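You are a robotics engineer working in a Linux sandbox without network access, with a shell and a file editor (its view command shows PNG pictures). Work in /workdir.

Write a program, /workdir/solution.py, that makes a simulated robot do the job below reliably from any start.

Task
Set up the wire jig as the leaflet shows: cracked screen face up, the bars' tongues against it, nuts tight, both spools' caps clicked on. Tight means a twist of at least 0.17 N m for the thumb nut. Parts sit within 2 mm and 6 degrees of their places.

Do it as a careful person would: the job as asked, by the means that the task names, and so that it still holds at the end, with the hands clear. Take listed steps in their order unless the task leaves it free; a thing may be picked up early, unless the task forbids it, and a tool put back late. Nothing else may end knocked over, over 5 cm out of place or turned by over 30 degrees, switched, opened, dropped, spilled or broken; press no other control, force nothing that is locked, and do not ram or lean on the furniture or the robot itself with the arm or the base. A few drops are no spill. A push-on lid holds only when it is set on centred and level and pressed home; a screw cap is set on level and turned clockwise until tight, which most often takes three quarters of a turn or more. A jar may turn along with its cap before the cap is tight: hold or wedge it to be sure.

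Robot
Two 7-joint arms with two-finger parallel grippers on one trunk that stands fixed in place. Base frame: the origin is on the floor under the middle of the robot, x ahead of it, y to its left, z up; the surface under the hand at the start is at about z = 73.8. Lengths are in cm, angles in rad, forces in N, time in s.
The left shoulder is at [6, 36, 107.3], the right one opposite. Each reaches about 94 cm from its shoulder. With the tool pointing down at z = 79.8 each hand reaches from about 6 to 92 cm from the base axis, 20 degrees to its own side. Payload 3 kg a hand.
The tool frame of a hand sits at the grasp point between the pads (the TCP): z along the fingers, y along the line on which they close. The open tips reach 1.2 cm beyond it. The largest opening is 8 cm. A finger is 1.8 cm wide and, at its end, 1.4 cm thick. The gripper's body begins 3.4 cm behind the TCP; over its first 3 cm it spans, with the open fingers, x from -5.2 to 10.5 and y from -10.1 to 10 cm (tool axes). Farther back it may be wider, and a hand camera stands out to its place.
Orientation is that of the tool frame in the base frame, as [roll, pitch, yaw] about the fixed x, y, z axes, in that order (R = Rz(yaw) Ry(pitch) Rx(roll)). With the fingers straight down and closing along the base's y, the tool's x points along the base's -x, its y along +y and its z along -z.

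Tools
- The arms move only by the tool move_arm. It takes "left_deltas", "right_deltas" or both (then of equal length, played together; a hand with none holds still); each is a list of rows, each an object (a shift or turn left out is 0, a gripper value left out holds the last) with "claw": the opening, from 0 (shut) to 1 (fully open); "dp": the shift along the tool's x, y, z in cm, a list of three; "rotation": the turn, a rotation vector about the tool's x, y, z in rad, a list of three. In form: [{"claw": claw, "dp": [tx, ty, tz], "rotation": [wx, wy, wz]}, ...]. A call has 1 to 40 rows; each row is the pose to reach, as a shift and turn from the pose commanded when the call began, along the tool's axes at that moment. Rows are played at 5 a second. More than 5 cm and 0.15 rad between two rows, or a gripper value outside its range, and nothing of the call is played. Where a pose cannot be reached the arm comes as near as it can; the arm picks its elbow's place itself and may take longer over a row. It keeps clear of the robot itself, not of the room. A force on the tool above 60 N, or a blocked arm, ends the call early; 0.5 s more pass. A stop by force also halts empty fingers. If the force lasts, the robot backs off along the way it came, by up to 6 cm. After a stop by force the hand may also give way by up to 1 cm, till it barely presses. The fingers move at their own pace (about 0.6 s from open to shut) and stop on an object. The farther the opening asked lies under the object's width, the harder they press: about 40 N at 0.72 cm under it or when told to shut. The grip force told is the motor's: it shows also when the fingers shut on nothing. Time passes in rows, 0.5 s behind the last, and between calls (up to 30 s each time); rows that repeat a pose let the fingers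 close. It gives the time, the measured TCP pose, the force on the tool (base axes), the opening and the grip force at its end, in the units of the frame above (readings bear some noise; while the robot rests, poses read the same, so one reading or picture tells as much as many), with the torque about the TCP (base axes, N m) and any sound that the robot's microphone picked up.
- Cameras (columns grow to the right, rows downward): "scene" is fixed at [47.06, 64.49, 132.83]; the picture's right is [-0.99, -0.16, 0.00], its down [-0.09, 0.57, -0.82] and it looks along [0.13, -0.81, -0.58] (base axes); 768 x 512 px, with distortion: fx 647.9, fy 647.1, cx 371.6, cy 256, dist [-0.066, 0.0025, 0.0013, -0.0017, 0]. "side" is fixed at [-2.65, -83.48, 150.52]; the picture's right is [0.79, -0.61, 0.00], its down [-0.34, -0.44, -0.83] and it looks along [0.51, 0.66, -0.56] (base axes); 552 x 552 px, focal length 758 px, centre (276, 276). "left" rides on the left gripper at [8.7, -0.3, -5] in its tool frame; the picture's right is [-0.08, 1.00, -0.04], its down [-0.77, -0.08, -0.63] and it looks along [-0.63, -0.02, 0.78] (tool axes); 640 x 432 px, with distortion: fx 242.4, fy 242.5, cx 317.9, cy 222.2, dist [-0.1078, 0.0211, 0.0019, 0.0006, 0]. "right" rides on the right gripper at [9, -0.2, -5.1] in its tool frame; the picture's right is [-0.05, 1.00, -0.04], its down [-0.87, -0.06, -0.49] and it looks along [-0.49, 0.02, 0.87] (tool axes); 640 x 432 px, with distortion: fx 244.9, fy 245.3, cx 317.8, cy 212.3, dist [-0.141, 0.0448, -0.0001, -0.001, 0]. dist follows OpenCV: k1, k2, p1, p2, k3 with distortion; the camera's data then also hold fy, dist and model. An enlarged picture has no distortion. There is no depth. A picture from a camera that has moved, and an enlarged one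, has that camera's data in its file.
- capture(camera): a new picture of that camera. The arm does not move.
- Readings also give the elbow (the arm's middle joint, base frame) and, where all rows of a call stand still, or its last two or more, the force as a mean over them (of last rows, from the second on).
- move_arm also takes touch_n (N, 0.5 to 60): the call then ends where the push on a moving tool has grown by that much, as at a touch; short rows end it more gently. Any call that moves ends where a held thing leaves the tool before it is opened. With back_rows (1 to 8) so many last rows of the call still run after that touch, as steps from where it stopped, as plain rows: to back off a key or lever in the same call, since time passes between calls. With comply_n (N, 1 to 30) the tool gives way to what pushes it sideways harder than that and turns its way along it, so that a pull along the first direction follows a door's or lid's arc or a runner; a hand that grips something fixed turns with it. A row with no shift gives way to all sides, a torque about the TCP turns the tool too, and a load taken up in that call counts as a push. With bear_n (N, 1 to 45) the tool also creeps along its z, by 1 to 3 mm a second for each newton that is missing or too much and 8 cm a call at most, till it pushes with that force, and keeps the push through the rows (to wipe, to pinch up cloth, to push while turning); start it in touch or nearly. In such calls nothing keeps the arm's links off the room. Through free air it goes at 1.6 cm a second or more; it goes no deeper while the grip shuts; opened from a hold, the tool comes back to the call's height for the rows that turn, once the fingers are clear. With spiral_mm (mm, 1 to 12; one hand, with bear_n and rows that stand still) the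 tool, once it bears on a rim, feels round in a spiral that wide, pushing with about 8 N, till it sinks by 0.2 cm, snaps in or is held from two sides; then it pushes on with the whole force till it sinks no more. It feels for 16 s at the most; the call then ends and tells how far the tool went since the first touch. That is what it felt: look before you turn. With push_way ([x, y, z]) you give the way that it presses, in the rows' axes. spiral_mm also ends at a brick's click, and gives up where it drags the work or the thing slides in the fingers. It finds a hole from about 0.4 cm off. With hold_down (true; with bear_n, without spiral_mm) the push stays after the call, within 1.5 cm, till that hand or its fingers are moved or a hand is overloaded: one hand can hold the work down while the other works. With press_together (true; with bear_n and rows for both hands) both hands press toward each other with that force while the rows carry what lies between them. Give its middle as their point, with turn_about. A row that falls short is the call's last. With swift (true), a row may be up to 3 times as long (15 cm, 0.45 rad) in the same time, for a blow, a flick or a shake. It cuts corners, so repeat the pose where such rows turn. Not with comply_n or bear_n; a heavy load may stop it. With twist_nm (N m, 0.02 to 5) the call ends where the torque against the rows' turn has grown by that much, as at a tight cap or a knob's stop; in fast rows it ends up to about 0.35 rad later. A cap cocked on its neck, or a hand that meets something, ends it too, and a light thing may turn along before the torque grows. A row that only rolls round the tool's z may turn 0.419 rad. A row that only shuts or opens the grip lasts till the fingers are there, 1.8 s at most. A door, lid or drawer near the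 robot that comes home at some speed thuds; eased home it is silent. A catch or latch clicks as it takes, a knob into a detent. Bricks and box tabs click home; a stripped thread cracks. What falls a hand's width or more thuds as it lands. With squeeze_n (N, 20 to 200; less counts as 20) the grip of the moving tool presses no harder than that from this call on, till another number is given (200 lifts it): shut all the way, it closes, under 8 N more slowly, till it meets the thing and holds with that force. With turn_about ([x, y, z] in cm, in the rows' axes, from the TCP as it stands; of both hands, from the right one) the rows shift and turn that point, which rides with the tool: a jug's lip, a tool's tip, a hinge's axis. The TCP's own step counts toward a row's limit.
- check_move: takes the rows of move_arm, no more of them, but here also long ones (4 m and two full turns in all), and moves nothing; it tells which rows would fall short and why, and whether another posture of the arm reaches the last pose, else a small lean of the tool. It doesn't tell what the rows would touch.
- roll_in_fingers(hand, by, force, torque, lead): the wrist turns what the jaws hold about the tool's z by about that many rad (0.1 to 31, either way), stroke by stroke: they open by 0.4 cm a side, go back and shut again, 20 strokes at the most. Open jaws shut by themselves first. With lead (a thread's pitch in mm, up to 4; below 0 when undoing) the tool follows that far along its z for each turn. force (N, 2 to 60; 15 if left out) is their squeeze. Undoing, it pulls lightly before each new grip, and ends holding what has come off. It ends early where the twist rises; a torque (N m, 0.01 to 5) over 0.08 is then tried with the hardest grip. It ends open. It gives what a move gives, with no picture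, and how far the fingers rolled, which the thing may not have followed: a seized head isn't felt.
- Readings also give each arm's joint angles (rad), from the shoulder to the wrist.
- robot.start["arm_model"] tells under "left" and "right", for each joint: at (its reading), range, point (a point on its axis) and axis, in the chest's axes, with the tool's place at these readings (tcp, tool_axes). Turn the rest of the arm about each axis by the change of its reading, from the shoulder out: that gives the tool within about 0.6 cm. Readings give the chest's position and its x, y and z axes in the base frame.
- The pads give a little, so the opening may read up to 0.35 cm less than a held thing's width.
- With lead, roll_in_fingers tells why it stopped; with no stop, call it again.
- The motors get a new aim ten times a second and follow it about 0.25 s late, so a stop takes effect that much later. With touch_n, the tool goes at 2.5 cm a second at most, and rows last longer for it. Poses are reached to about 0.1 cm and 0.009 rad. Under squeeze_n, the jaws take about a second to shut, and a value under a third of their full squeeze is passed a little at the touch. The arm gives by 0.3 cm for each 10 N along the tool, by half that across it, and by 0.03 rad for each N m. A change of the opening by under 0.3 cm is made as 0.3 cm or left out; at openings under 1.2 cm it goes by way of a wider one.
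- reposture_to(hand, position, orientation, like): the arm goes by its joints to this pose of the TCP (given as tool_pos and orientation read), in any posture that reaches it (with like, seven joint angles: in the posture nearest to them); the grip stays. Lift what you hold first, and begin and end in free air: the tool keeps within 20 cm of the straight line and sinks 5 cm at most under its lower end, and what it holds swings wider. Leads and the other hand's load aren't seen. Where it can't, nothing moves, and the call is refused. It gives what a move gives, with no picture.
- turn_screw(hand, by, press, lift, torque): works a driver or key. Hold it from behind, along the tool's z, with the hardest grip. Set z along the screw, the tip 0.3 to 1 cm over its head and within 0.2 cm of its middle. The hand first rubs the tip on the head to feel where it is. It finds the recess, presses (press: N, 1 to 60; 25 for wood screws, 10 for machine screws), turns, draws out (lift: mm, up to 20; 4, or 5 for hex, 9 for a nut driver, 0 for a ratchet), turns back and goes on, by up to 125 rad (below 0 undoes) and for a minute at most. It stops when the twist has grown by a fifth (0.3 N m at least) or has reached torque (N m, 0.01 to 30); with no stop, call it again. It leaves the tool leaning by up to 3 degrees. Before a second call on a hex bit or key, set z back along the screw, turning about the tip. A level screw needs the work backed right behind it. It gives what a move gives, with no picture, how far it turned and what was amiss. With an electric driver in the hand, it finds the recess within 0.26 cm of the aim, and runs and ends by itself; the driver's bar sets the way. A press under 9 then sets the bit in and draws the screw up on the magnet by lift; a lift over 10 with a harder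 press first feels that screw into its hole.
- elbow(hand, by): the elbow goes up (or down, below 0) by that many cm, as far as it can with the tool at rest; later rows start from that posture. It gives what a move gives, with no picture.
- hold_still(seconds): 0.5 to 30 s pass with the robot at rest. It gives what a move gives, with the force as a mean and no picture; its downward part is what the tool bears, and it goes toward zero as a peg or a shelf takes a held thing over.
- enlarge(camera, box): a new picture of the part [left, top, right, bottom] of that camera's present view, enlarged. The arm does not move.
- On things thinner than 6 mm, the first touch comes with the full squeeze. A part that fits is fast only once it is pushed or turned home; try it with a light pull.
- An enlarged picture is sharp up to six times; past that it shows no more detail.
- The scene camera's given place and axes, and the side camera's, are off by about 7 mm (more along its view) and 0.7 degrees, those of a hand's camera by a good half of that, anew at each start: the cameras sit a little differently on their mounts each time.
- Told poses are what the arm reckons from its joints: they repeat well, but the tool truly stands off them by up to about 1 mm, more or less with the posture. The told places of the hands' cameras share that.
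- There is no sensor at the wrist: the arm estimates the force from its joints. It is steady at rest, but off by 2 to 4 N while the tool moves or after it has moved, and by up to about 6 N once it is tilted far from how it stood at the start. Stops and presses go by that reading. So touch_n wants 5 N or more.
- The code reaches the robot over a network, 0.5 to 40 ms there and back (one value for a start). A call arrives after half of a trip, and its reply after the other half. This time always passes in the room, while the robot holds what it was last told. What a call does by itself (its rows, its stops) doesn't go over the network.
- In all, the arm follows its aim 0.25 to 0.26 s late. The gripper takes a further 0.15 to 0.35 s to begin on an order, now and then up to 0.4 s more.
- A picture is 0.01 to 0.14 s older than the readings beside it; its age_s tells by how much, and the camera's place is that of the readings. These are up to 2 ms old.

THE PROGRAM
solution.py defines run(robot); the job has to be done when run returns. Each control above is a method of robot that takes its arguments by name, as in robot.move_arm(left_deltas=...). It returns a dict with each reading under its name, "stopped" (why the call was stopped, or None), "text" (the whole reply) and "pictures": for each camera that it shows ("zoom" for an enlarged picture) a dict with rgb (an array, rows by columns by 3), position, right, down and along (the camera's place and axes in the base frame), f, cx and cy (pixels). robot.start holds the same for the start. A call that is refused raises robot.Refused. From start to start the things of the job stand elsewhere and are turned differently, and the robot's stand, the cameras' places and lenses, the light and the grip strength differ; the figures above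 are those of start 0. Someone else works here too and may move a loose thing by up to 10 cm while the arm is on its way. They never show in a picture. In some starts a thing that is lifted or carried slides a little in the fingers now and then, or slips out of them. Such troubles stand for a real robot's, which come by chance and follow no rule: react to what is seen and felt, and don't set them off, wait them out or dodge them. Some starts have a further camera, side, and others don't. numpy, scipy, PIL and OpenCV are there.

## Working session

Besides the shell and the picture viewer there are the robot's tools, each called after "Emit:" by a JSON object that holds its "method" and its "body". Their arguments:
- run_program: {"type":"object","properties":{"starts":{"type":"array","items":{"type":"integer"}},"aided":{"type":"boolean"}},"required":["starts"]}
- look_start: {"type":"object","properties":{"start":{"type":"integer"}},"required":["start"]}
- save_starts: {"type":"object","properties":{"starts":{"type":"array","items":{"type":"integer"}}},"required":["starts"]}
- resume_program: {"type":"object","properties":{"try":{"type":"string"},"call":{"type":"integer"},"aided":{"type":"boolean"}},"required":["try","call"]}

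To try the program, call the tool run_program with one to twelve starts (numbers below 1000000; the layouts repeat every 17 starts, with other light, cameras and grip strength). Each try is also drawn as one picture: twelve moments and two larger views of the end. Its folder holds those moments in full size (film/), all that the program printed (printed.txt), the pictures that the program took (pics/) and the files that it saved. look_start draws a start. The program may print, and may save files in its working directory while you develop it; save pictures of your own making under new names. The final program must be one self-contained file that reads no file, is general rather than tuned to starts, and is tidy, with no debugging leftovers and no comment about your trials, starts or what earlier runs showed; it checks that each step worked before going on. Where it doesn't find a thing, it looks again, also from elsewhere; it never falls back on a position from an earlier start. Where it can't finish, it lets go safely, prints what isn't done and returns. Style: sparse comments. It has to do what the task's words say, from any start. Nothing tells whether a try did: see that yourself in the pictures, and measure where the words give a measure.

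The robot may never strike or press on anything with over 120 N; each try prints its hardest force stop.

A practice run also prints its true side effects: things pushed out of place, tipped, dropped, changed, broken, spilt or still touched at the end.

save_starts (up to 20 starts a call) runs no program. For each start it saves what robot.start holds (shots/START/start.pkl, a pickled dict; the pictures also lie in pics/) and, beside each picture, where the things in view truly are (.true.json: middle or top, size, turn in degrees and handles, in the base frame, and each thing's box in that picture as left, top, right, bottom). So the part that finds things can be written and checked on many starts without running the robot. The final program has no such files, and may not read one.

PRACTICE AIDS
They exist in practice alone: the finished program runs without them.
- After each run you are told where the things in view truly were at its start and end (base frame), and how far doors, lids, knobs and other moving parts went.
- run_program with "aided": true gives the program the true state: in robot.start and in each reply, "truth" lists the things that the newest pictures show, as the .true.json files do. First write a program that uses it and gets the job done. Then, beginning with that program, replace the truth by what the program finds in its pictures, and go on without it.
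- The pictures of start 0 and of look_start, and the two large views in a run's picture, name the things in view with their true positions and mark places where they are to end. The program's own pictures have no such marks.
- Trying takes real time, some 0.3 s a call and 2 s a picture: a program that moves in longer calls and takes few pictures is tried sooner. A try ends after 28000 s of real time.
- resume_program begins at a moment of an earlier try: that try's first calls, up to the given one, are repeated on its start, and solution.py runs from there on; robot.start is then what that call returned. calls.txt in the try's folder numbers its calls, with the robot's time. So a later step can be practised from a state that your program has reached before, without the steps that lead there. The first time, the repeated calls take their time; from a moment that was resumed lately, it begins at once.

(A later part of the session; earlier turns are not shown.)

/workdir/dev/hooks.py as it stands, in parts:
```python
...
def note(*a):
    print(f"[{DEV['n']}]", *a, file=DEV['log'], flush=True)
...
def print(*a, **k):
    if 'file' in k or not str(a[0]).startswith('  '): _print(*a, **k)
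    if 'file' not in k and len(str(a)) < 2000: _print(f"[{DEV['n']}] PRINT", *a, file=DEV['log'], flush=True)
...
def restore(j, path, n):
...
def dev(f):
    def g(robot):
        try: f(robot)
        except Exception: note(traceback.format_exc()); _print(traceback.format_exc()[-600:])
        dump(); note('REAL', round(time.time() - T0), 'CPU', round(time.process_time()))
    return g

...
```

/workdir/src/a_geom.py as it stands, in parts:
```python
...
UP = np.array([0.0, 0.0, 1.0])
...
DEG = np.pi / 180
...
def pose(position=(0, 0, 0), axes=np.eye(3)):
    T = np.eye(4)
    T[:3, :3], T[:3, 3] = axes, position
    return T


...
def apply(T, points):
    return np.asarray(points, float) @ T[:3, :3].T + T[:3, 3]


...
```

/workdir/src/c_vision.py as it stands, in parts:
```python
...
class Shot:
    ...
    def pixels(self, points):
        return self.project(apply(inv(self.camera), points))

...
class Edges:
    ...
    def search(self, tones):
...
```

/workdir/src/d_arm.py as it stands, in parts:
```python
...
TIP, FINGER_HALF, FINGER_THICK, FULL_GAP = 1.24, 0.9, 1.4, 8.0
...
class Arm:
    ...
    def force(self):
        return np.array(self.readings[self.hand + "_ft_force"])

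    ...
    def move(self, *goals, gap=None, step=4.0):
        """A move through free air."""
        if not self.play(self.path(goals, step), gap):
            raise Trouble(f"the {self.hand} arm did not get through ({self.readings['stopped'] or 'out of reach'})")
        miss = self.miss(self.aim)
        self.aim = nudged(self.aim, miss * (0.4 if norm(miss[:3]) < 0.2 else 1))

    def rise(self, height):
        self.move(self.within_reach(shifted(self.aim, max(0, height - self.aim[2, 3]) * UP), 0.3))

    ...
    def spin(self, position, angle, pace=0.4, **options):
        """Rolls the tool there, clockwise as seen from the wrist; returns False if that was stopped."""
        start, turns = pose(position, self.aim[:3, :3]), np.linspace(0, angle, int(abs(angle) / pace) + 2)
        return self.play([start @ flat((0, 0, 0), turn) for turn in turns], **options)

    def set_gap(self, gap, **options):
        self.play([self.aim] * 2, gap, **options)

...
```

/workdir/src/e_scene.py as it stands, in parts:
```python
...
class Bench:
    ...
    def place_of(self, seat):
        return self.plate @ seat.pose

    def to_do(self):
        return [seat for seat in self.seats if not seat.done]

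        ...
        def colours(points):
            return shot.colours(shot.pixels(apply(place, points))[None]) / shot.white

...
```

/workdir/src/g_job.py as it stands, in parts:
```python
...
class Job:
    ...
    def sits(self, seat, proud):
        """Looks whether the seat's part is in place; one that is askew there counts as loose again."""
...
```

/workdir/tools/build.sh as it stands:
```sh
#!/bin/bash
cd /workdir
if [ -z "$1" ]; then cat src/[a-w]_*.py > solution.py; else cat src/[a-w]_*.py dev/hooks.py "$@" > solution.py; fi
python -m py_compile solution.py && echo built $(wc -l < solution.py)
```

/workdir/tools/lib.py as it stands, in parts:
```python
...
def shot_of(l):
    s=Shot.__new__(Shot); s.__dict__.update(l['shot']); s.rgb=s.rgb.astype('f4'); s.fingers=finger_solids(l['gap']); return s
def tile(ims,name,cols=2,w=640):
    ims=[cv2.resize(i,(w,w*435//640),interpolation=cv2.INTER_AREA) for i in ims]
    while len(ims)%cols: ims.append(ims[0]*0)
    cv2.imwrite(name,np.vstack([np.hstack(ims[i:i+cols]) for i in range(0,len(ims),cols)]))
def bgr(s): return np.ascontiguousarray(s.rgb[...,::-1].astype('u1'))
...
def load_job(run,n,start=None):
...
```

```bash
cd /workdir && cat tools/strokes.py; python tools/strokes.py 027 17 | cut -c1-220
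```

```text
import re,glob,sys
for d in sorted(glob.glob(f'/workdir/runs/{sys.argv[1]}*')):
    out=[];cur=None;T=0;G=0;k=0
    for l in open(d+'/dev.txt'):
        m=re.search(r' T (\S+) g (\S+) (\S+)',l)
        if 'tighten/spin' in l and 'twist_nm' in l:
            if cur is None: cur=[]; out.append(cur); k=0
            G=m[3]; s=re.search(r'stopped in row (\d+)',l); k+=1
            if k<=int(sys.argv[2]): cur.append((' S' if 'torque' in l else ' X')+s[1] if s else '.')
        elif 'twist_held/spin' in l: T=float(m[1])
        elif 'twist_held/set_gap' in l and k<=int(sys.argv[2]): cur.append(f'({(T-float(m[1]))*100:.0f})')
        elif 'sits' in l:
            if cur: cur.append(' z='+l.split('[')[2].split(']')[0].split()[2])
            cur=None
    print(d[14:],'grip',G)
    for c in out[:4]: print('   ',''.join(c))
027_start1 grip 47.3
    ........ S13(18) S3(27)(8) S3(4) S3(64)(20) S4(37)(6) S4(25)(-14) S3(27)(15) S3(22) S4(37)(10) z=0.041
     S4(30)(-1) S4(44)(-10) S4(47)(5) S3(-3) S3(24)(-4) S3(17) S4(34)(6) S4(27)(-3) S3(36)(11) S3(48)(13) S4(28)(-6) S3(37)(9) S3(-9) S3(26)(4) S3(26)(-5) S6(39)(16) S3(26)(10) z=0.042
     S3(32)(9) S3(37)(5) S3(44)(-4) S3(26)(-4) S3(31)(3) S3(25)(-17) S3(11) S3(34)(2) S3(33)(6) S3(30)(7) S3(34)(-3) S3(34)(-8) S3(31)(-6) S3(22) S3(41)(7) S2(26)(15) S3(31)(1) z=0.042
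     S3(37)(8) S3(30)(0) S3(44)(1) S3(41)(-8) S4(29)(0) S4(31)(-5) S3(47)(8) S3(39)(17) S3(-7) S3(41)(7) S3(35)(7) S3(-3) S3(27)(6) S3(-9) S3(28)(-3) S3(39)(0) S3(-4) z=0.043
027_start10 grip 36.3
    ......... S12(55)(40) z=0.005
    .. S4(2) S4(3)....... S7(59)(37) z=0.031
    ......... S10(27)(42) z=-0.001
    .... S12(3).... S13(45)(66) z=0.007
027_start11 grip 41.1
    ...... S10(18) S3(45)(44) z=0.015
    .. S4(0).... S9(29)(43) z=0.024
    ...... S12(15) S4(30)(29) z=0.039
    ...... S11(50)(37) z=0.02
027_start12 grip 34.2
    ........ S5(49)(49) z=0.015
    ... S4(0)..... S4(42)(39) z=0.02
    ........ S5(24)(40) z=0.012
    ...... S5(1). S13(41)(38) z=0.016
027_start13 grip 44.1
    ....... S10(6) S4(41)(41) z=0.011
    . S12(0)..... S12(15) S3(49)(35) z=0.011
    ....... S10(-5) S4(43)(54) z=0.017
    ... S7(-1).... S6(47)(27) z=0.007
027_start14 grip 31.7
    ......... S4(32)(7) S3(18) S3(21) S4(18) S3(13) S3(14) S4(14) S3(23)(-1) z=0.056
     S3(21) S4(10) S4(15) S4(15) S4(15) S4(12) S3(19) S4(16) S4(13) S4(10) S3(28)(-9).. S3(16) S4(8) S3(14) S4(7) z=0.052
     S3(23)(-6) S4(10) S3(21) S4(17) S3(21) S4(12) S3(18) S3(17) S4(14) S4(13) S3(17) S4(18) S3(21) S4(7) S3(22) S4(12) S3(16) z=0.054
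     S4(22) S4(13) S8(26)(4) S3(17) S4(13) S4(17) S3(23)(-2) S4(25)(-10) S3(19) S4(10) S3(19) S4(16) S3(20) S4(14) S4(23)(-15) S4(15) S3(17) z=0.05
027_start15 grip 47.6
    ....... S9(19) S4(58)(35) z=0.012
    .... S3(-1)... S9(21) S3(21) S3(58)(32) z=0.003
    ....... S10(19) S4(44)(38) z=0.025
    ....... S10(36)(-2) S4(49)(22) S3(25)(-3) S4(38)(16) S3(35)(13) S3(47)(17) S3(34)(10) S3(36)(19) S3(48)(21) S3(38)(17) z=0.047
027_start16 grip 37.8
    ........ S13(52)(10) S3(41)(48) z=-0.013
    ........ S13(24)(11) S4(56)(31) z=0.026
027_start4 grip 31.6
    ..... S13(-1).. S11(1) S9(22)(11) S4(27)(5) S3(25)(8) S3(27)(7) S3(28)(13) S3(28)(26) z=0.037
    ......... S8(27)(9) S3(7) S3(27)(5) S3(30)(16) S3(26)(9) S2(27)(11) S3(27)(10) S3(4) z=0.053
     S3(24)(10) S3(21) S3(27)(17) S3(23)(8) S3(24)(5) S3(11) S3(29)(23) z=0.015
    ......... S7(34)(32) z=0.01
027_start5 grip 36.1
    . S13(2)..... S4(-1).. S11(-2) S4(11) S3(26)(1) S3(25)(3) S3(26)(1) S3(30)(-2) S3(27)(9) z=0.055
     S3(13) S3(24)(0) S3(12) S3(24)(0). S3(27)(5) S5(12) S7(13) S3(22) S4(11) S3(28)(6) S3(27)(3) S4(16) S3(22) S4(24)(-2) S5(8) S3(21) z=0.047
     S4(15) S4(12) S4(2). S3(21) S3(21) S4(13). S4(23)(-1) S4(21) S3(17) S4(20) S3(2) S3(25)(6) S5(29)(-2) S3(-4) S4(20) z=0.055
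     S3(17) S3(25)(11) S3(22)(-1) S3(14) S3(27)(1). S4(23)(3) S3(22) S3(13) S4(22) S3(23)(-6) S5(14) S3(29)(5) S3(22) S4(19) S3(29)(-1) S3(23)(2) z=0.047
027_start6 grip 38.1
    ......... S11(11) S4(33)(12) S3(22) S4(23)(-3) S3(29)(7) S4(11) S3(30)(-14) S3(31)(6) z=0.051
     S4(9) S13(2) S3(30)(10) S4(17) S3(19) S4(9) S3(11) S3(26)(6) S3(22) S4(21) S3(19) S3(24)(5) S3(16) S3(22) S3(-24) S4(11) S3(23)(2) z=0.055
     S4(23)(7) S3(3) S3(19) S3(18) S4(25)(-12) S4(21) S3(16) S3(25)(-2) S3(23)(-5) S3(18) S3(36)(14) S3(26)(-8). S4(8) S3(23)(-9) S4(25)(3) S3(25)(6) z=0.057
     S4(30)(1) S4(22) S4(14) S4(23)(-6) S3(9) S3(14) S3(25)(0) S3(21) S4(22) S3(27)(0) S5(27)(3) S4(24)(-3) S4(20) S3(24)(-5) S4(19) S4(30)(-17) S3(25)(-25) z=0.053
027_start8 grip 39.1
    ...... S13(46)(17) S3(28)(56) z=0.03
    ..... S13(5) S12(55)(55) z=0.029
    ...... S5(-1) S9(49)(14) S3(44)(63) z=0.001
    ...... S13(14) S4(45)(78) z=0.027
```

```bash
cd /workdir && ls runs/027_start10 | head -20; grep -n "twist_held\|tighten" runs/027_start14/dev.txt | sed -n 25,75p | cut -c1-230
```

```text
calls.txt
dev.txt
film
film.png
log.pkl
pics
printed.txt
solution.py
state.pkl
275:[280] tighten/spin L13 twist_nm=0.28 t 544.8 [78.22, 7.67, 78.16] F [-3.0, -1.2, 2.0] T 0.18 g 2.2 31.7 J 0.5 1.2 -0.2 0.8 stopped in row 3 (left hand): the torque grew by the amount asked
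276:[281] tighten/set_gap L2 t 546.1 [78.23, 7.67, 78.16] F [-0.7, -1.7, 0.4] T 0.02 g 2.91 0.0 J 0.5 1.2 -0.2 0.8 
279:[284] twist_held/spin L5 t 549.9 [78.19, 7.65, 78.22] F [-0.6, 0.3, 4.3] T 0.18 g 2.34 31.6 J 0.5 1.1 -0.2 0.5 
280:[285] twist_held/set_gap L2 t 551.6 [78.19, 7.65, 78.22] F [0.0, -0.5, 1.2] T 0.0 g 2.93 0.0 J 0.5 1.1 -0.2 0.5 
283:[288] tighten/spin L13 twist_nm=0.28 t 555.1 [78.13, 7.61, 78.21] F [-1.4, -1.7, -0.1] T 0.28 g 2.22 32.5 J 0.6 1.2 -0.3 1.5 stopped in row 3 (left hand): the torque grew by the amount asked
284:[289] tighten/set_gap L2 t 556.4 [78.14, 7.63, 78.21] F [-0.8, -1.2, -0.2] T 0.02 g 2.91 0.1 J 0.6 1.2 -0.3 1.4 
287:[292] twist_held/spin L5 t 560.1 [78.17, 7.59, 78.25] F [-5.0, 1.5, 4.2] T 0.17 g 2.34 32.0 J 0.5 1.2 -0.3 1.2 
288:[293] twist_held/set_gap L2 t 561.9 [78.17, 7.59, 78.25] F [-1.0, -0.1, -0.6] T -0.04 g 2.94 0.1 J 0.5 1.2 -0.3 1.2 
291:[296] tighten/spin L13 twist_nm=0.28 t 565.5 [78.13, 7.58, 78.18] F [0.0, 0.0, 0.1] T 0.11 g 2.28 32.4 J 0.5 1.2 -0.3 1.4 stopped in row 4 (left hand): the torque grew by the amount asked
292:[297] tighten/set_gap L2 t 566.6 [78.13, 7.54, 78.19] F [-1.5, -0.1, 0.0] T 0.03 g 2.89 0.1 J 0.5 1.2 -0.3 1.3 
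295:[300] twist_held/spin L5 t 570.4 [78.23, 7.68, 78.21] F [-4.3, 0.7, 2.7] T 0.25 g 2.36 31.9 J 0.5 1.2 -0.2 1.1 
296:[301] twist_held/set_gap L2 t 572.8 [78.23, 7.68, 78.21] F [-0.9, -1.4, -0.8] T 0.07 g 2.94 0.2 J 0.5 1.2 -0.2 1.1 
299:[304] tighten/spin L13 twist_nm=0.28 t 576.4 [78.14, 7.55, 78.17] F [-1.2, 0.9, 1.0] T 0.2 g 2.26 31.3 J 0.5 1.2 -0.3 1.4 stopped in row 3 (left hand): the torque grew by the amount asked
300:[305] tighten/set_gap L2 t 577.5 [78.15, 7.54, 78.17] F [0.0, 0.4, 0.0] T -0.01 g 2.94 0.1 J 0.5 1.2 -0.3 1.4 
303:[308] twist_held/spin L5 t 581.2 [78.23, 7.69, 78.22] F [-2.0, 0.7, 4.9] T 0.14 g 2.36 31.5 J 0.5 1.2 -0.2 1.2 
304:[309] twist_held/set_gap L2 t 583.0 [78.23, 7.69, 78.22] F [0.9, -0.2, 1.5] T 0.01 g 2.94 0.0 J 0.5 1.2 -0.2 1.2 
307:[312] tighten/spin L13 twist_nm=0.28 t 586.5 [78.22, 7.68, 78.14] F [-0.3, -2.1, -1.4] T 0.25 g 2.26 31.6 J 0.5 1.2 -0.3 1.4 stopped in row 3 (left hand): the torque grew by the amount asked
308:[313] tighten/set_gap L2 t 588.1 [78.24, 7.68, 78.18] F [0.2, -0.9, -0.8] T 0.02 g 2.94 0.0 J 0.5 1.2 -0.3 1.4 
311:[316] twist_held/spin L5 t 591.9 [78.17, 7.59, 78.26] F [-2.6, 0.9, 4.0] T 0.12 g 2.34 32.0 J 0.5 1.1 -0.2 1.2 
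312:[317] twist_held/set_gap L2 t 593.2 [78.18, 7.56, 78.07] F [-0.8, -0.2, 0.6] T -0.02 g 2.94 0.1 J 0.5 1.2 -0.2 1.2 
315:[320] tighten/spin L13 twist_nm=0.28 t 597.0 [78.13, 7.49, 78.15] F [-0.3, -1.3, -0.4] T 0.25 g 2.3 31.9 J 0.5 1.2 -0.2 1.3 stopped in row 4 (left hand): the torque grew by the amount asked
316:[321] tighten/set_gap L2 t 598.1 [78.16, 7.53, 78.24] F [0.2, 0.0, -0.5] T 0.05 g 2.89 0.0 J 0.5 1.2 -0.2 1.3 
319:[324] twist_held/spin L5 t 601.9 [78.24, 7.7, 78.25] F [-1.3, -1.6, 3.5] T 0.06 g 2.36 31.7 J 0.5 1.1 -0.2 1.1 
320:[325] twist_held/set_gap L2 t 603.4 [78.24, 7.71, 78.25] F [0.2, -1.7, -0.2] T -0.08 g 2.94 0.1 J 0.5 1.1 -0.2 1.1 
323:[328] tighten/spin L13 twist_nm=0.28 t 606.9 [78.19, 7.64, 78.22] F [-1.3, -2.2, -0.6] T 0.33 g 2.22 32.1 J 0.5 1.2 -0.3 1.5 stopped in row 3 (left hand): the torque grew by the amount asked
324:[329] tighten/set_gap L2 t 608.2 [78.19, 7.65, 78.32] F [-0.8, -1.1, -1.2] T 0.1 g 2.91 0.0 J 0.5 1.2 -0.3 1.4 
327:[332] twist_held/spin L5 t 612.0 [78.19, 7.61, 78.25] F [-0.5, -3.5, 2.8] T 0.23 g 2.34 31.7 J 0.5 1.1 -0.2 1.2 
328:[333] twist_held/set_gap L2 t 613.7 [78.19, 7.62, 78.25] F [1.2, -2.3, -1.1] T 0.0 g 2.94 0.1 J 0.5 1.1 -0.2 1.2 
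331:[336] twist_held/spin L5 t 617.3 [78.19, 7.64, 78.23] F [-2.7, -0.2, 4.1] T -0.01 g 2.32 32.2 J 0.5 1.1 -0.2 1.0 
332:[337] twist_held/set_gap L2 t 619.5 [78.19, 7.63, 78.23] F [0.0, -1.4, -0.1] T 0.0 g 2.91 0.1 J 0.5 1.1 -0.2 1.0 
335:[340] tighten/spin L13 twist_nm=0.28 t 623.4 [78.21, 7.67, 78.11] F [0.0, -0.7, -0.9] T 0.06 g 2.24 31.9 J 0.4 1.1 -0.1 0.7 stopped in row 4 (left hand): the torque grew by the amount asked
336:[341] tighten/set_gap L2 t 624.7 [78.21, 7.67, 78.11] F [0.3, -0.9, -0.9] T -0.01 g 2.93 0.1 J 0.4 1.1 -0.1 0.7 
339:[344] twist_held/spin L5 t 628.4 [78.23, 7.65, 78.28] F [-0.5, 0.5, 5.4] T 0.2 g 2.36 32.4 J 0.4 1.1 -0.1 0.4 
340:[345] twist_held/set_gap L2 t 630.0 [78.22, 7.65, 78.27] F [0.2, -0.5, 1.2] T -0.03 g 2.94 0.1 J 0.4 1.1 -0.1 0.4 
343:[348] twist_held/spin L5 t 633.7 [78.23, 7.66, 78.24] F [-1.2, -0.4, 3.5] T 0.06 g 2.3 31.6 J 0.4 1.1 -0.0 0.2 
344:[349] twist_held/set_gap L2 t 634.9 [78.23, 7.65, 78.03] F [-1.5, -0.5, 0.4] T 0.08 g 2.89 0.1 J 0.4 1.1 -0.0 0.2 
347:[352] tighten/spin L13 twist_nm=0.28 t 638.6 [78.08, 7.5, 78.16] F [-3.4, -1.2, 1.2] T 0.34 g 2.26 32.3 J 0.5 1.1 -0.2 1.4 stopped in row 4 (left hand): the torque grew by the amount asked
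348:[353] tighten/set_gap L2 t 640.4 [78.09, 7.49, 78.17] F [0.2, -1.4, -0.2] T 0.01 g 2.93 0.0 J 0.5 1.1 -0.2 1.4 
351:[356] twist_held/spin L5 t 644.1 [78.2, 7.67, 78.2] F [-3.5, 0.3, 5.4] T 0.19 g 2.36 31.9 J 0.5 1.1 -0.2 1.1 
352:[357] twist_held/set_gap L2 t 645.9 [78.2, 7.67, 78.19] F [0.7, -1.2, 0.1] T 0.0 g 2.94 0.1 J 0.5 1.1 -0.2 1.1 
355:[360] tighten/spin L13 twist_nm=0.28 t 649.6 [78.19, 7.63, 78.23] F [-0.9, -3.4, 0.7] T 0.21 g 2.26 31.8 J 0.5 1.1 -0.2 1.4 stopped in row 4 (left hand): the torque grew by the amount asked
356:[361] tighten/set_gap L2 t 650.7 [78.19, 7.63, 78.23] F [-1.4, -2.8, 0.7] T 0.02 g 2.94 0.1 J 0.5 1.1 -0.2 1.4 
359:[364] twist_held/spin L5 t 654.5 [78.11, 7.59, 78.22] F [-1.9, -1.6, 3.5] T 0.16 g 2.36 32.2 J 0.5 1.1 -0.2 1.1 
360:[365] twist_held/set_gap L2 t 656.2 [78.11, 7.59, 78.21] F [0.4, -3.1, -0.8] T -0.01 g 2.94 0.0 J 0.5 1.1 -0.2 1.1 
363:[368] tighten/spin L13 twist_nm=0.28 t 660.5 [78.16, 7.63, 78.07] F [0.5, -3.1, 0.7] T 0.14 g 2.2 32.0 J 0.4 1.1 -0.1 0.7 stopped in row 4 (left hand): the torque grew by the amount asked
364:[369] tighten/set_gap L2 t 661.8 [78.16, 7.63, 78.06] F [0.6, -1.7, 0.3] T -0.02 g 2.91 0.2 J 0.4 1.1 -0.1 0.7 
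367:[372] twist_held/spin L5 t 665.6 [78.28, 7.66, 78.2] F [1.6, -1.6, 2.2] T 0.15 g 2.34 31.6 J 0.4 1.1 -0.0 0.5 
368:[373] twist_held/set_gap L2 t 666.9 [78.18, 7.67, 78.0] F [-0.5, -1.7, 0.6] T 0.04 g 2.93 0.0 J 0.4 1.1 -0.0 0.5 
371:[376] tighten/spin L13 twist_nm=0.28 t 670.5 [78.21, 7.61, 78.24] F [-0.8, -1.1, 0.1] T 0.29 g 2.2 32.1 J 0.5 1.2 -0.2 1.4 stopped in row 3 (left hand): the torque grew by the amount asked
372:[377] tighten/set_gap L2 t 671.8 [78.21, 7.61, 78.24] F [0.0, -1.2, -0.1] T 0.06 g 2.91 0.0 J 0.5 1.2 -0.2 1.4 
375:[380] twist_held/spin L5 t 675.6 [78.22, 7.66, 78.19] F [-1.5, 0.1, 2.0] T 0.12 g 2.34 32.2 J 0.5 1.1 -0.2 1.2 
```

```bash
cd /workdir && cat > tools/strokes.py <<'E'
import re,glob,sys
for d in sorted(glob.glob(f'/workdir/runs/{sys.argv[1]}*')):
    out=[];cur=None;T=None;G=0;k=0
    for l in open(d+'/dev.txt'):
        m=re.search(r' T (\S+) g (\S+) (\S+)',l)
        if '/spin' in l and 'twist_nm' in l:
            if cur is None: cur=[]; out.append(cur); k=0
            G=m[3]; s=re.search(r'stopped in row (\d+)',l); k+=1; T=float(m[1])
            if k<=int(sys.argv[2]): cur.append((' S' if 'torque' in l else ' X')+s[1] if s else ' .')
        elif '/set_gap' in l and T is not None:
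            if k<=int(sys.argv[2]): cur.append(f':{(T-float(m[1]))*100:.0f}')
            T=None
        elif 'sits' in l:
            if cur: cur.append(' z='+l.split('[')[2].split(']')[0].split()[2])
            cur=None
    print(d[14:],'grip',G)
    for c in out[:int(sys.argv[3]) if len(sys.argv)>3 else 4]: print('   ',''.join(c))
E
python tools/strokes.py 027 15 | cut -c1-160; grep -l heard runs/027*/dev.txt | head -20; grep -h heard runs/027*/dev.txt | sed 's/.*heard: //' | cut -c1-30 | sort | uniq -c
```

```text
027_start1 grip 47.3
     .:-8 .:-17 .:-2 .:-5 .:-1 .:-3 .:3 .:4 S13:-2 S3:15 S3:11 S3:-22 S4:29 S4:36 S3:3 z=0.041
     S4:16 S4:8 S4:28 S3:-4 S3:35 S3:21 S4:25 S4:25 S3:-5 S3:-6 S4:27 S3:29 S3:-6 S3:30 S3:28 z=0.042
     S3:24 S3:19 S3:29 S3:30 S3:33 S3:20 S3:22 S3:30 S3:17 S3:24 S3:25 S3:30 S3:22 S3:24 S3:31 z=0.042
     S3:15 S3:18 S3:8 S3:26 S4:18 S4:33 S3:4 S3:23 S3:-25 S3:20 S3:33 S3:-11 S3:34 S3:-23 S3:26 z=0.043
027_start10 grip 36.3
     .:-3 .:0 .:-4 .:-9 .:6 .:3 .:0 .:-1 .:-6 S12:-26 z=0.005
     .:0 .:1 S4:4 S4:2 .:-1 .:-4 .:-7 .:0 .:-6 .:0 .:-7 S7:-28 z=0.031
     .:0 .:3 .:-1 .:0 .:2 .:-9 .:-3 .:0 .:-3 S10:-12 z=-0.001
     .:-3 .:-2 .:1 .:2 S12:7 .:2 .:3 .:-10 .:9 S13:-20 z=0.007
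027_start11 grip 41.1
     .:1 .:-2 .:0 .:-3 .:-2 .:2 S10:-11 S3:2 z=0.015
     .:5 .:18 S4:-3 .:-2 .:-3 .:-8 .:1 S9:4 z=0.024
     .:0 .:-3 .:-2 .:-18 .:-1 .:-2 S12:-3 S4:-17 z=0.039
     .:-6 .:-3 .:0 .:-1 .:2 .:-3 S11:-10 z=0.02
027_start12 grip 34.2
     .:-2 .:0 .:-2 .:-1 .:1 .:-1 .:1 .:0 S5:-2 z=0.015
     .:1 .:0 .:1 S4:-1 .:0 .:2 .:-2 .:1 .:5 S4:13 z=0.02
     .:-1 .:-1 .:1 .:1 .:0 .:0 .:-1 .:-1 S5:0 z=0.012
     .:-2 .:-5 .:0 .:-2 .:-1 .:-2 S5:4 .:-2 S13:-9 z=0.016
027_start13 grip 44.1
     .:0 .:6 .:0 .:30 .:-3 .:0 .:1 S10:-15 S4:-16 z=0.011
     .:1 S12:-3 .:-26 .:-11 .:-2 .:-5 .:-15 S12:-16 S3:-14 z=0.011
     .:-1 .:2 .:-6 .:-1 .:3 .:1 .:0 S10:-5 S4:-7 z=0.017
     .:-7 .:-1 .:-11 S7:3 .:1 .:-3 .:3 .:-3 S6:-2 z=0.007
027_start14 grip 31.7
     .:-1 .:1 .:0 .:0 .:-2 .:0 .:-1 .:-1 .:11 S4:1 S3:16 S3:26 S4:8 S3:21 S3:23 z=0.056
     S3:25 S4:28 S4:8 S4:21 S4:28 S4:24 S3:28 S4:20 S4:27 S4:-1 S3:18 .:12 .:29 S3:28 S4:9 z=0.052
     S3:16 S4:9 S3:26 S4:9 S3:20 S4:12 S3:6 S3:20 S4:23 S4:12 S3:15 S4:20 S3:32 S4:4 S3:18 z=0.054
     S4:20 S4:3 S8:27 S3:20 S4:29 S4:9 S3:32 S4:5 S3:15 S4:1 S3:23 S4:24 S3:24 S4:18 S4:19 z=0.05
027_start15 grip 47.6
     .:-2 .:-5 .:-1 .:-2 .:4 .:0 .:-5 S9:-20 S4:-2 z=0.012
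     .:2 .:4 .:4 .:-1 S3:3 .:-2 .:-7 .:0 S9:-5 S3:12 S3:-5 z=0.003
     .:0 .:-1 .:-1 .:-2 .:6 .:1 .:-1 S10:-12 S4:-31 z=0.025
     .:-2 .:-3 .:1 .:-1 .:2 .:-12 .:-1 S10:-9 S4:0 S3:5 S4:18 S3:29 S3:34 S3:25 S3:24 z=0.047
027_start16 grip 37.8
     .:2 .:-11 .:-5 .:1 .:-3 .:-5 .:-11 .:2 S13:-6 S3:11 z=-0.013
     .:-7 .:3 .:-5 .:-2 .:-1 .:-5 .:-1 .:-9 S13:-15 S4:6 z=0.026
027_start4 grip 31.6
     .:-3 .:-3 .:0 .:12 .:-5 S13:1 .:-4 .:1 S11:1 S9:2 S4:5 S3:12 S3:13 S3:24 S3:27 z=0.037
     .:2 .:-1 .:0 .:0 .:2 .:0 .:-1 .:8 .:1 S8:-8 S3:0 S3:11 S3:19 S3:7 S2:3 z=0.053
     S3:26 S3:13 S3:28 S3:8 S3:10 S3:16 S3:16 z=0.015
     .:1 .:-2 .:1 .:1 .:-3 .:-1 .:-2 .:-3 .:-2 S7:10 z=0.01
027_start5 grip 36.1
     .:-1 S13:1 .:-2 .:3 .:-3 .:0 .:7 S4:1 .:-2 .:-2 S11:5 S4:36 S3:3 S3:21 S3:23 z=0.055
     S3:15 S3:21 S3:30 S3:16 .:7 S3:29 S5:19 S7:21 S3:23 S4:29 S3:25 S3:10 S4:15 S3:28 S4:31 z=0.047
     S4:30 S4:40 S4:40 .:34 S3:31 S3:22 S4:13 .:51 S4:21 S4:26 S3:13 S4:30 S3:6 S3:35 S5:23 z=0.055
     S3:12 S3:17 S3:13 S3:18 S3:26 .:10 S4:17 S3:16 S3:13 S4:29 S3:16 S5:15 S3:14 S3:16 S4:12 z=0.047
027_start6 grip 38.1
     .:-1 .:-1 .:1 .:1 .:0 .:-2 .:-2 .:4 .:0 S11:9 S4:5 S3:14 S4:16 S3:-1 S4:18 z=0.051
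     S4:15 S13:12 S3:17 S4:22 S3:8 S4:3 S3:6 S3:26 S3:23 S4:4 S3:-3 S3:41 S3:21 S3:30 S3:-15 z=0.055
     S4:31 S3:13 S3:4 S3:36 S4:18 S4:15 S3:22 S3:18 S3:29 S3:-2 S3:27 S3:24 .:13 S4:25 S3:5 z=0.057
     S4:28 S4:31 S4:17 S4:27 S3:6 S3:12 S3:26 S3:35 S4:37 S3:42 S5:28 S4:35 S4:12 S3:17 S4:11 z=0.053
027_start8 grip 39.1
     .:1 .:18 .:-2 .:-2 .:0 .:-4 S13:-2 S3:-30 z=0.03
     .:-1 .:-6 .:1 .:-1 .:-2 S13:2 S12:-1 z=0.029
     .:-2 .:2 .:0 .:0 .:-1 .:5 S5:2 S9:-10 S3:15 z=0.001
     .:4 .:0 .:1 .:5 .:3 .:-6 S13:-3 S4:-15 z=0.027
runs/027_start1/dev.txt
runs/027_start10/dev.txt
runs/027_start11/dev.txt
runs/027_start12/dev.txt
runs/027_start13/dev.txt
runs/027_start15/dev.txt
runs/027_start4/dev.txt
runs/027_start8/dev.txt
     16 snap heard
```

```bash
cd /workdir && cat dev/r3.py | head -30; grep -n "twist_held\|tighten\|grip_at" runs/027_start14/dev.txt | sed -n 34,48p | cut -c1-200
```

```text
def tip(j,kind,arm,slope):
    b=j.bench; part=min(b.loose_ones(kind),key=lambda p:-slope_of(p.pose)*(slope_of(p.pose)>.6)*100-arm.slack(pose(p.middle,DOWN)))
    spot=j.planner.free_spot(part)
    def targets(g):
        if kind is BAR and g.width<3: return
        low=np.vstack([b.hull(kind),apply(g.pose,FINGER_POINTS+[0,0,.1])])
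        for pitch in (-28,44):
            for yaw in range(0,360,30):
                axes=tool_axes(yaw*DEG,pitch*DEG)@g.pose[:3,:3].T
                T=pose(spot-[*axes[:2]@middle_of(kind),(low@axes[2]).min()],axes); yield T,abs(slope-slope_of(T)/DEG)/2
    for _ in range(3):
        plan=j.planner.carry(part,targets)
        if j.approach(plan): break
    j.pick(plan); part=j.lay_down(plan.target); note('TIPPED',kind.name,round(slope_of(part.pose)/DEG),part.score); return part
@dev
def run(robot):
    j=Job(robot); restore(j,'/workdir/runs/020_start0/state.pkl',54); j.arm=j.arms[0]; b=j.bench
    for kind,arm,i in ((CAP,j.arms[1],11),(BAR,j.arms[0],1),(NUT,j.arms[1],5)):
      try:
        for _ in range(3):
            part=tip(j,kind,arm,180)
            if slope_of(part.pose)>2.5 or part.score<SURE: break
        for _ in range(6):
            if slope_of(part.pose)<TUMBLED or part.score<SURE: break
            plan=j.planner.by_way_of_mat(part,b.seats[i])
            if j.approach(plan):
                j.pick(plan); part=j.lay_down(plan.target); note('RIGHTED',kind.name,round(slope_of(part.pose)/DEG),part.score)
      except Trouble as t: note('TROUBLE',t); j.free_hand()
258:[263] grip_at/set_gap L2 squeeze_n=50 t 517.7 [78.11, 7.6, 78.26] F [2.3, -2.2, 0.5] T -0.02 g 2.2 31.8 J 0.6 1.2 -0.3 1.1 
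259:[264] tighten/spin L13 twist_nm=0.28 t 521.7 [78.2, 7.59, 78.19] F [-3.0, -1.0, 3.8] T -0.03 g 2.2 31.8 J 0.2 1.2 0.4 -3.3 
260:[265] tighten/set_gap L2 t 523.4 [78.2, 7.58, 78.19] F [-0.5, 0.0, -0.5] T -0.14 g 2.91 0.2 J 0.2 1.2 0.4 -3.3 
261:[266] grip_at/spin L13 t 526.5 [78.13, 7.6, 78.21] F [-0.7, -0.6, -0.8] T -0.11 g 2.91 0.1 J 0.6 1.2 -0.3 1.2 
262:[267] grip_at/set_gap L2 squeeze_n=50 t 527.8 [78.13, 7.59, 78.27] F [1.5, -1.5, -0.8] T -0.08 g 2.2 32.3 J 0.6 1.2 -0.3 1.2 
263:[268] tighten/spin L13 twist_nm=0.28 t 529.0 [78.14, 7.65, 78.22] F [-1.0, -1.1, -1.5] T 0.09 g 2.22 32.1 J 0.5 1.2 -0.3 0.8 stopped in row 4 (left hand): the torque grew by the amount asked
264:[269] tighten/set_gap L2 t 530.4 [78.14, 7.65, 78.22] F [0.2, 0.4, -1.5] T 0.08 g 2.91 0.1 J 0.5 1.2 -0.3 0.8 
265:[270] grip_at/spin L2 t 531.3 [78.16, 7.65, 78.32] F [-0.2, -0.1, -1.6] T 0.0 g 2.91 0.1 J 0.5 1.2 -0.3 0.8 
266:[271] grip_at/set_gap L2 squeeze_n=50 t 532.4 [78.16, 7.65, 78.31] F [-0.4, 0.3, -1.7] T 0.04 g 2.2 32.1 J 0.5 1.2 -0.3 0.8 
267:[272] twist_held/spin L5 t 533.9 [78.23, 7.64, 78.24] F [-0.8, 0.8, 2.3] T 0.33 g 2.32 32.6 J 0.5 1.1 -0.2 0.6 
268:[273] twist_held/set_gap L2 t 535.2 [78.17, 7.6, 78.01] F [-1.1, 0.7, -0.3] T 0.01 g 2.93 0.2 J 0.5 1.2 -0.2 0.5 
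269:[274] grip_at/spin L2 t 536.1 [78.18, 7.6, 78.35] F [-1.3, 1.3, -0.5] T -0.04 g 2.93 0.0 J 0.5 1.1 -0.2 0.5 
270:[275] grip_at/set_gap L2 squeeze_n=50 t 537.5 [78.17, 7.64, 78.35] F [-1.6, 2.8, -0.6] T -0.07 g 2.32 32.1 J 0.5 1.1 -0.2 0.5 
271:[276] twist_held/spin L5 t 539.0 [78.25, 7.64, 78.29] F [-0.5, 0.7, 4.4] T 0.0 g 2.34 31.8 J 0.5 1.1 -0.2 0.3 
272:[277] twist_held/set_gap L2 t 540.7 [78.25, 7.64, 78.28] F [-0.3, 0.0, 0.4] T -0.07 g 2.93 0.0 J 0.5 1.1 -0.2 0.3 
```

```bash
cd /workdir && cat > dev/r4.py <<'E'
@dev
def run(robot):
    j=Job(robot); restore(j,'/workdir/runs/027_start14/state.pkl',269); arm=j.arm=j.arms[0]; b=j.bench
    seat=b.to_do()[0]
    lifted=np.r_[arm.aim[:2,3], b.place_of(seat)[2,3]+0.6+TIP]; opening=2.92
    def z():
        arm.spin(lifted,0); arm.rise(lifted[2]+3.5); j.sits(seat,0); arm.move(pose(lifted,arm.aim[:3,:3]),step=1)
    z()
    for press in (0.3,0.1,0.3):
        arm.spin(lifted,0); arm.set_gap(0,squeeze_n=50); r=[]
        for _ in range(12):
            arm.spin(lifted-press*UP,5*DEG,pace=0.07); r.append((arm.twist,arm.gap,round(arm.force[2])))
        arm.set_gap(opening); note('PROFILE',press,r,arm.twist); z()
    for pace in (0.03,0.06,0.03,0.06,0.1,0.1):
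        arm.spin(lifted,-0.3); arm.set_gap(0,squeeze_n=50)
        free=arm.spin(lifted-0.2*UP,45*DEG,pace=pace,twist_nm=0.25); t=arm.twist
        arm.set_gap(opening); note('SLOW',pace,free,t,arm.twist)
    z()
E
tools/build.sh dev/r4.py
```

```text
built 1662
```

Emit:
{"method": "resume_program", "body": {"try": "027_start14", "call": 269}}

```text
start 14: the program ran to its end; ended at 642 s after 96 calls; force stops 0; side effects: the hand isn't clear of wj nut1; picture: runs/028_start14/film.png
truly, at the start (base frame, cm): cracked screen middle [63.9, -1.5, 74.9], turned 0.0 degrees; clamp bar middle [90.3, 19.8, 74.4], turned -147.0 degrees; clamp bar middle [75.3, 18.8, 74.5], turned -54.0 degrees; clamp bar middle [72.5, 14.3, 74.5], turned -178.0 degrees; clamp bar middle [67.7, 21.2, 74.5], turned 80.0 degrees; wire spool middle [71.4, -17.0, 74.7], turned 75.0 degrees; wire spool middle [67.9, -24.7, 74.7], turned -161.0 degrees; thumb nut middle [85.7, -16.6, 74.7], turned -4.0 degrees; thumb nut middle [84.0, -20.8, 74.7], turned 24.0 degrees; thumb nut middle [78.2, -16.5, 74.7], turned 117.0 degrees; thumb nut middle [76.7, -23.3, 74.7], turned -133.0 degrees; spindle cap middle [59.7, -11.6, 74.8], turned -43.0 degrees; spindle cap middle [60.6, -23.0, 74.8], turned 94.0 degrees; solvent bottle middle [63.4, -46.0, 80.6], turned 143.0 degrees; jig board middle [73.6, -1.3, 74.1], turned -90.0 degrees; wire jig plate middle [79.7, -1.4, 76.0], turned -90.0 degrees
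truly, at the end (base frame, cm): cracked screen middle [76.0, -1.3, 75.9], turned 0.0 degrees; clamp bar middle [73.8, -9.8, 75.9], turned -90.0 degrees; clamp bar middle [78.2, -9.6, 75.9], turned -90.0 degrees; clamp bar middle [78.1, 7.2, 75.9], turned 90.0 degrees; clamp bar middle [73.7, 7.1, 75.9], turned 91.0 degrees; wire spool middle [71.4, -17.0, 74.7], turned 75.0 degrees; wire spool middle [67.9, -24.8, 74.7], turned -161.0 degrees; thumb nut middle [85.7, -16.6, 74.7], turned -4.0 degrees; thumb nut middle [78.1, 7.7, 77.1], turned 91.0 degrees; thumb nut middle [78.2, -16.5, 74.7], turned 117.0 degrees; thumb nut middle [76.7, -23.3, 74.7], turned -133.0 degrees; spindle cap middle [59.7, -11.6, 74.8], turned -43.0 degrees; spindle cap middle [60.6, -23.0, 74.8], turned 94.0 degrees; wire jig plate middle [75.9, -1.3, 76.0], turned -90.0 degrees; jig board middle [73.7, -1.3, 74.1], turned -90.0 degrees; wire jig leaflet middle [108.2, 7.2, 86.5], turned -89.0 degrees
```

```bash
cd /workdir && grep "PROFILE\|SLOW\|sits" runs/028_start14/dev.txt | cut -c1-330
```

```text
[275]    sits far left nut 0.96 [-0.01   0.009  0.009] [ 0.2  0.2 -5.3]
[291] PROFILE 0.3 [(0.34, 2.22, 4), (0.35, 2.26, 3), (0.31, 2.32, 3), (0.31, 2.34, 6), (0.24, 2.36, 6), (0.11, 2.34, 3), (0.04, 2.32, 3), (-0.06, 2.26, 2), (-0.12, 2.2, 2), (0.33, 2.2, 2), (0.33, 2.24, 2), (0.24, 2.3, 1)] 0.0
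[295]    sits far left nut 0.92 [-0.005  0.004  0.017] [ 0.1 -0.1 18.6]
[311] PROFILE 0.1 [(0.29, 2.34, 1), (0.15, 2.34, 2), (0.21, 2.34, 3), (0.06, 2.32, 0), (-0.14, 2.28, 0), (-0.16, 2.22, 0), (0.28, 2.2, 2), (0.34, 2.24, 2), (0.34, 2.28, 0), (0.19, 2.32, 1), (0.19, 2.34, 0), (0.04, 2.36, 1)] -0.01
[315]    sits far left nut 0.95 [0.009 0.001 0.019] [ 0.1 -0.  16.8]
[331] PROFILE 0.3 [(0.07, 2.34, 4), (-0.09, 2.3, 5), (-0.04, 2.24, 2), (0.13, 2.2, 3), (0.45, 2.2, 3), (0.28, 2.26, 3), (0.18, 2.32, 3), (0.22, 2.34, 4), (0.07, 2.36, 4), (-0.01, 2.36, 2), (-0.03, 2.32, 4), (-0.04, 2.26, 3)] 0.03
[335]    sits far left nut 0.95 [0.012 0.006 0.019] [ 0.1  0.4 12.7]
[340] SLOW 0.03 False -0.11 0.05
[344] SLOW 0.06 False -0.12 0.04
[348] SLOW 0.03 False -0.1 -0.04
[352] SLOW 0.06 False -0.08 -0.02
[356] SLOW 0.1 False -0.05 0.03
[360] SLOW 0.1 False -0.03 0.1
[364]    sits far left nut 0.92 [0.017 0.007 0.015] [ 0.3  0.2 14.1]
```

```bash
cd /workdir && cat tools/lib.py; cat tmp/t4.py; grep -n "Trouble\|sits" runs/027_start16/dev.txt | sed -n 8,30p | cut -c1-160
```

```text
import glob,pickle,sys,time,re
for f in sorted(glob.glob('/workdir/src/[a-w]_*.py')): exec(compile(open(f).read(),f,'exec'))
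def shot_of(l):
    s=Shot.__new__(Shot); s.__dict__.update(l['shot']); s.rgb=s.rgb.astype('f4'); s.fingers=finger_solids(l['gap']); return s
def tile(ims,name,cols=2,w=640):
    ims=[cv2.resize(i,(w,w*435//640),interpolation=cv2.INTER_AREA) for i in ims]
    while len(ims)%cols: ims.append(ims[0]*0)
    cv2.imwrite(name,np.vstack([np.hstack(ims[i:i+cols]) for i in range(0,len(ims),cols)]))
def bgr(s): return np.ascontiguousarray(s.rgb[...,::-1].astype('u1'))
def overlay(im,s,solids,T,col=(0,255,0),blockers=()):
    e=Edges(solids,T,s,.05,blockers)
    for q in s.pixels(apply(T,e.points)): cv2.circle(im,tuple(np.round(q*16).astype(int)),6,col,-1,cv2.LINE_AA,4)
_C={}
def load_job(run,n,start=None):
    run=glob.glob(f'/workdir/runs/*{run}')[0]
    if run not in _C:
        _C.clear(); _C[run]=(pickle.load(open(run+'/state.pkl','rb')),{l['n']:l for l in pickle.load(open(run+'/log.pkl','rb'))[0]})
    st,shots=_C[run]; s=st[max(k for k in st if k<=n)]
    r=type('R',(),dict(start=pickle.load(open('/workdir/shots/0/start.pkl','rb'))))(); j=Job(r); K={k.name:k for k in KINDS}
    b=j.bench=Bench(s['plate'],s['scale']); b.mat=s['mat']; b.level=b.mat[2,3]+PLATE_THICK*b.scale; j.planner=Planner(b,j.arms)
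    for seat,f in zip(b.seats,s['seats']): seat.filled,seat.done=f
    b.loose=[Part(K[k],*p) for k,*p in s['loose']]; j.held=s['held'] and Part(K[s['held'][0]],s['held'][1])
    for a,d in zip(j.arms,s['arms']): a.__dict__.update(d)
    j.shots=shots
    return j
np.set_printoptions(suppress=True,linewidth=200,precision=3)
def detail(b,s,kind,T,blockers=(),z=2,txt=''):
    im=bgr(s); e=Edges(b.solids[kind.name],T,s,.06,blockers); ok=np.abs(e.misses(inv(s.camera)@T))<e.reach/2
    c=s.pixels(Part(kind,T).middle[None])[0]; im=cv2.resize(im,None,fx=z,fy=z)
    for u,w,o in zip(s.pixels(apply(T,e.points)),e.weight,ok): cv2.circle(im,tuple(np.round(((u+.5)*z-.5)*16).astype(int)),16,(0,255,0) if o and w>.5 else (0,0,255) if w>.5 else (255,0,255),-1,cv2.LINE_AA,4)
    im=cv2.getRectSubPix(im,(560,380),tuple(map(float,c*z))); cv2.putText(im,txt,(5,22),0,.8,(0,0,255),2); return im
exec(open('tools/lib.py').read())
K={k.name:k for k in KINDS}
for run in sys.argv[1:]:
    d=glob.glob(f'runs/*{run}')[0]; out=[]
    for l in open(d+'/dev.txt'):
        m=re.match(r'\[(\d+)\]    part (\w+) ([\d.]+) \[([^\]]*)\]',l)
        if not m: continue
        n,kind,sc,p=int(m[1]),K[m[2]],float(m[3]),np.array(m[4].split(),float)
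        j=load_job(run,n-1); b=j.bench; part=min(b.loose_ones(kind,0),key=lambda q:norm(q.pose[:3,3]-p))
        q=b.examine(shot_of(j.shots[n]),part,1.5); dd=q.pose[:3,3]-p; sl=slope_of(q.pose)/DEG
        out.append(f'{kind.name[:2]}{q.score:.2f}'+(f'(n{n} was {sc} d{dd.round(2)} s{sl:.0f})' if norm(dd)>0.12 or sl>4 else ''))
    print(run,*out,flush=True)
240:[248]    sits far left nut 0.94 [-0.01   0.005 -0.013] [-0.2 -0.1 -0.1]
259:[267]    sits near left nut 0.9 [0.001 0.021 0.625] [-0.   0.   4.3]
262:[270]    sits near left nut 0.94 [0.011 0.005 0.674] [-0.1  0.2  6.9]
323:[331]    sits near left nut 0.0 [-0.018  0.009  0.026] [-0.4 -0.  -1.2]
324:[331] PRINT Trouble: the nut is not fully down
337:[355]    sits cracked screen 0.96 [0.021 0.026 0.048] [ 0.  -0.1 -0.2]
340:[358]    sits near left bar 0.0 [ 0.032  0.032 -0.003] [-0.2 -0.2 -0.3]
343:[361]    sits far right bar 0.85 [-0.031  0.007 -0.02 ] [ 1.2  0.1 -0.5]
346:[364]    sits near right bar 0.89 [-0.022  0.007  0.023] [ 1.3 -0.2 -0.3]
349:[367]    sits near left nut 0.92 [-0.007 -0.004  0.021] [ 0.  -0.1 -1.4]
350:[367] PRINT Trouble: no loose bar is to be seen
367:[397]    sits cracked screen 0.98 [0.01  0.033 0.043] [-0.1  0.2 -0.1]
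370:[400]    sits far right bar 0.78 [-0.009 -0.009 -0.007] [ 0.1  0.4 -0.2]
373:[403]    sits near right bar 0.88 [ 0.008 -0.01  -0.054] [ 0.4  0.2 -0.1]
376:[406]    sits near left bar 0.0 [0.044 0.029 0.031] [-1.   0.1  0.3]
377:[406] PRINT Trouble: no loose bar is to be seen
394:[436]    sits cracked screen 0.96 [0.022 0.026 0.045] [ 0.  -0.1 -0.2]
397:[439]    sits far right bar 0.88 [-0.029  0.006 -0.018] [ 1.2  0.1 -0.6]
400:[442]    sits near right bar 0.87 [-0.024  0.007  0.021] [ 1.3 -0.1 -0.3]
403:[445]    sits near left bar 0.0 [ 0.041  0.033 -0.004] [-0.6 -0.2 -0.1]
404:[445] PRINT Trouble: no loose bar is to be seen
419:[472]    sits cracked screen 0.98 [0.008 0.033 0.042] [-0.1  0.2 -0.1]
422:[475]    sits far right bar 0.73 [-0.018 -0.008  0.003] [-0.2  0.5 -0.3]
```

```bash
cd /workdir && cat > tmp/t7.py <<'E'
exec(open('tools/lib.py').read())
j=load_job('027_start16',331); b=j.bench; s=shot_of(j.shots[331]); seat=b.seats[6]; place=b.place_of(seat)
c=b.solids['nut'][0].corners
rgb=s.colours(s.pixels(apply(place,0.6*c+0.4*c.mean(0)))[None])
print(s.white); print(rgb[0].round().T); print(cv2.cvtColor(rgb/s.white/255,cv2.COLOR_RGB2HSV)[0].T[:2].round(2))
tile([bgr(s),bgr(shot_of(j.shots[367]))],'tmp/a.png',2,500)
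E
python tmp/t7.py
```

```text
[0.949 0.983 1.068]
[[248. 109.  78.  66. 243. 238. 238. 121. 197. 238. 238. 238. 238. 239. 238. 239. 238. 237. 239. 237. 239. 239. 240. 238.]
 [244.  82.  57.  47. 245. 243. 242. 107. 195. 243. 243. 244. 243. 244. 241. 243. 242. 242. 244. 241. 242. 243. 244. 242.]
 [211.  26.  12.   7. 230. 231. 228.  81. 199. 211. 208. 218. 216. 224. 228. 230. 232. 228. 218. 202. 192. 186. 188. 196.]]
[[47.52 39.21 39.03 39.24 50.1  52.57 53.22 38.46 35.57 55.25 56.73 56.94 55.64 54.94 52.18 53.07 51.35 53.75 55.83 55.8  55.38 56.47 56.37 56.26]
 [ 0.25  0.79  0.87  0.9   0.16  0.14  0.15  0.4   0.1   0.21  0.22  0.19  0.19  0.17  0.15  0.14  0.14  0.15  0.19  0.24  0.29  0.31  0.3   0.27]]
```

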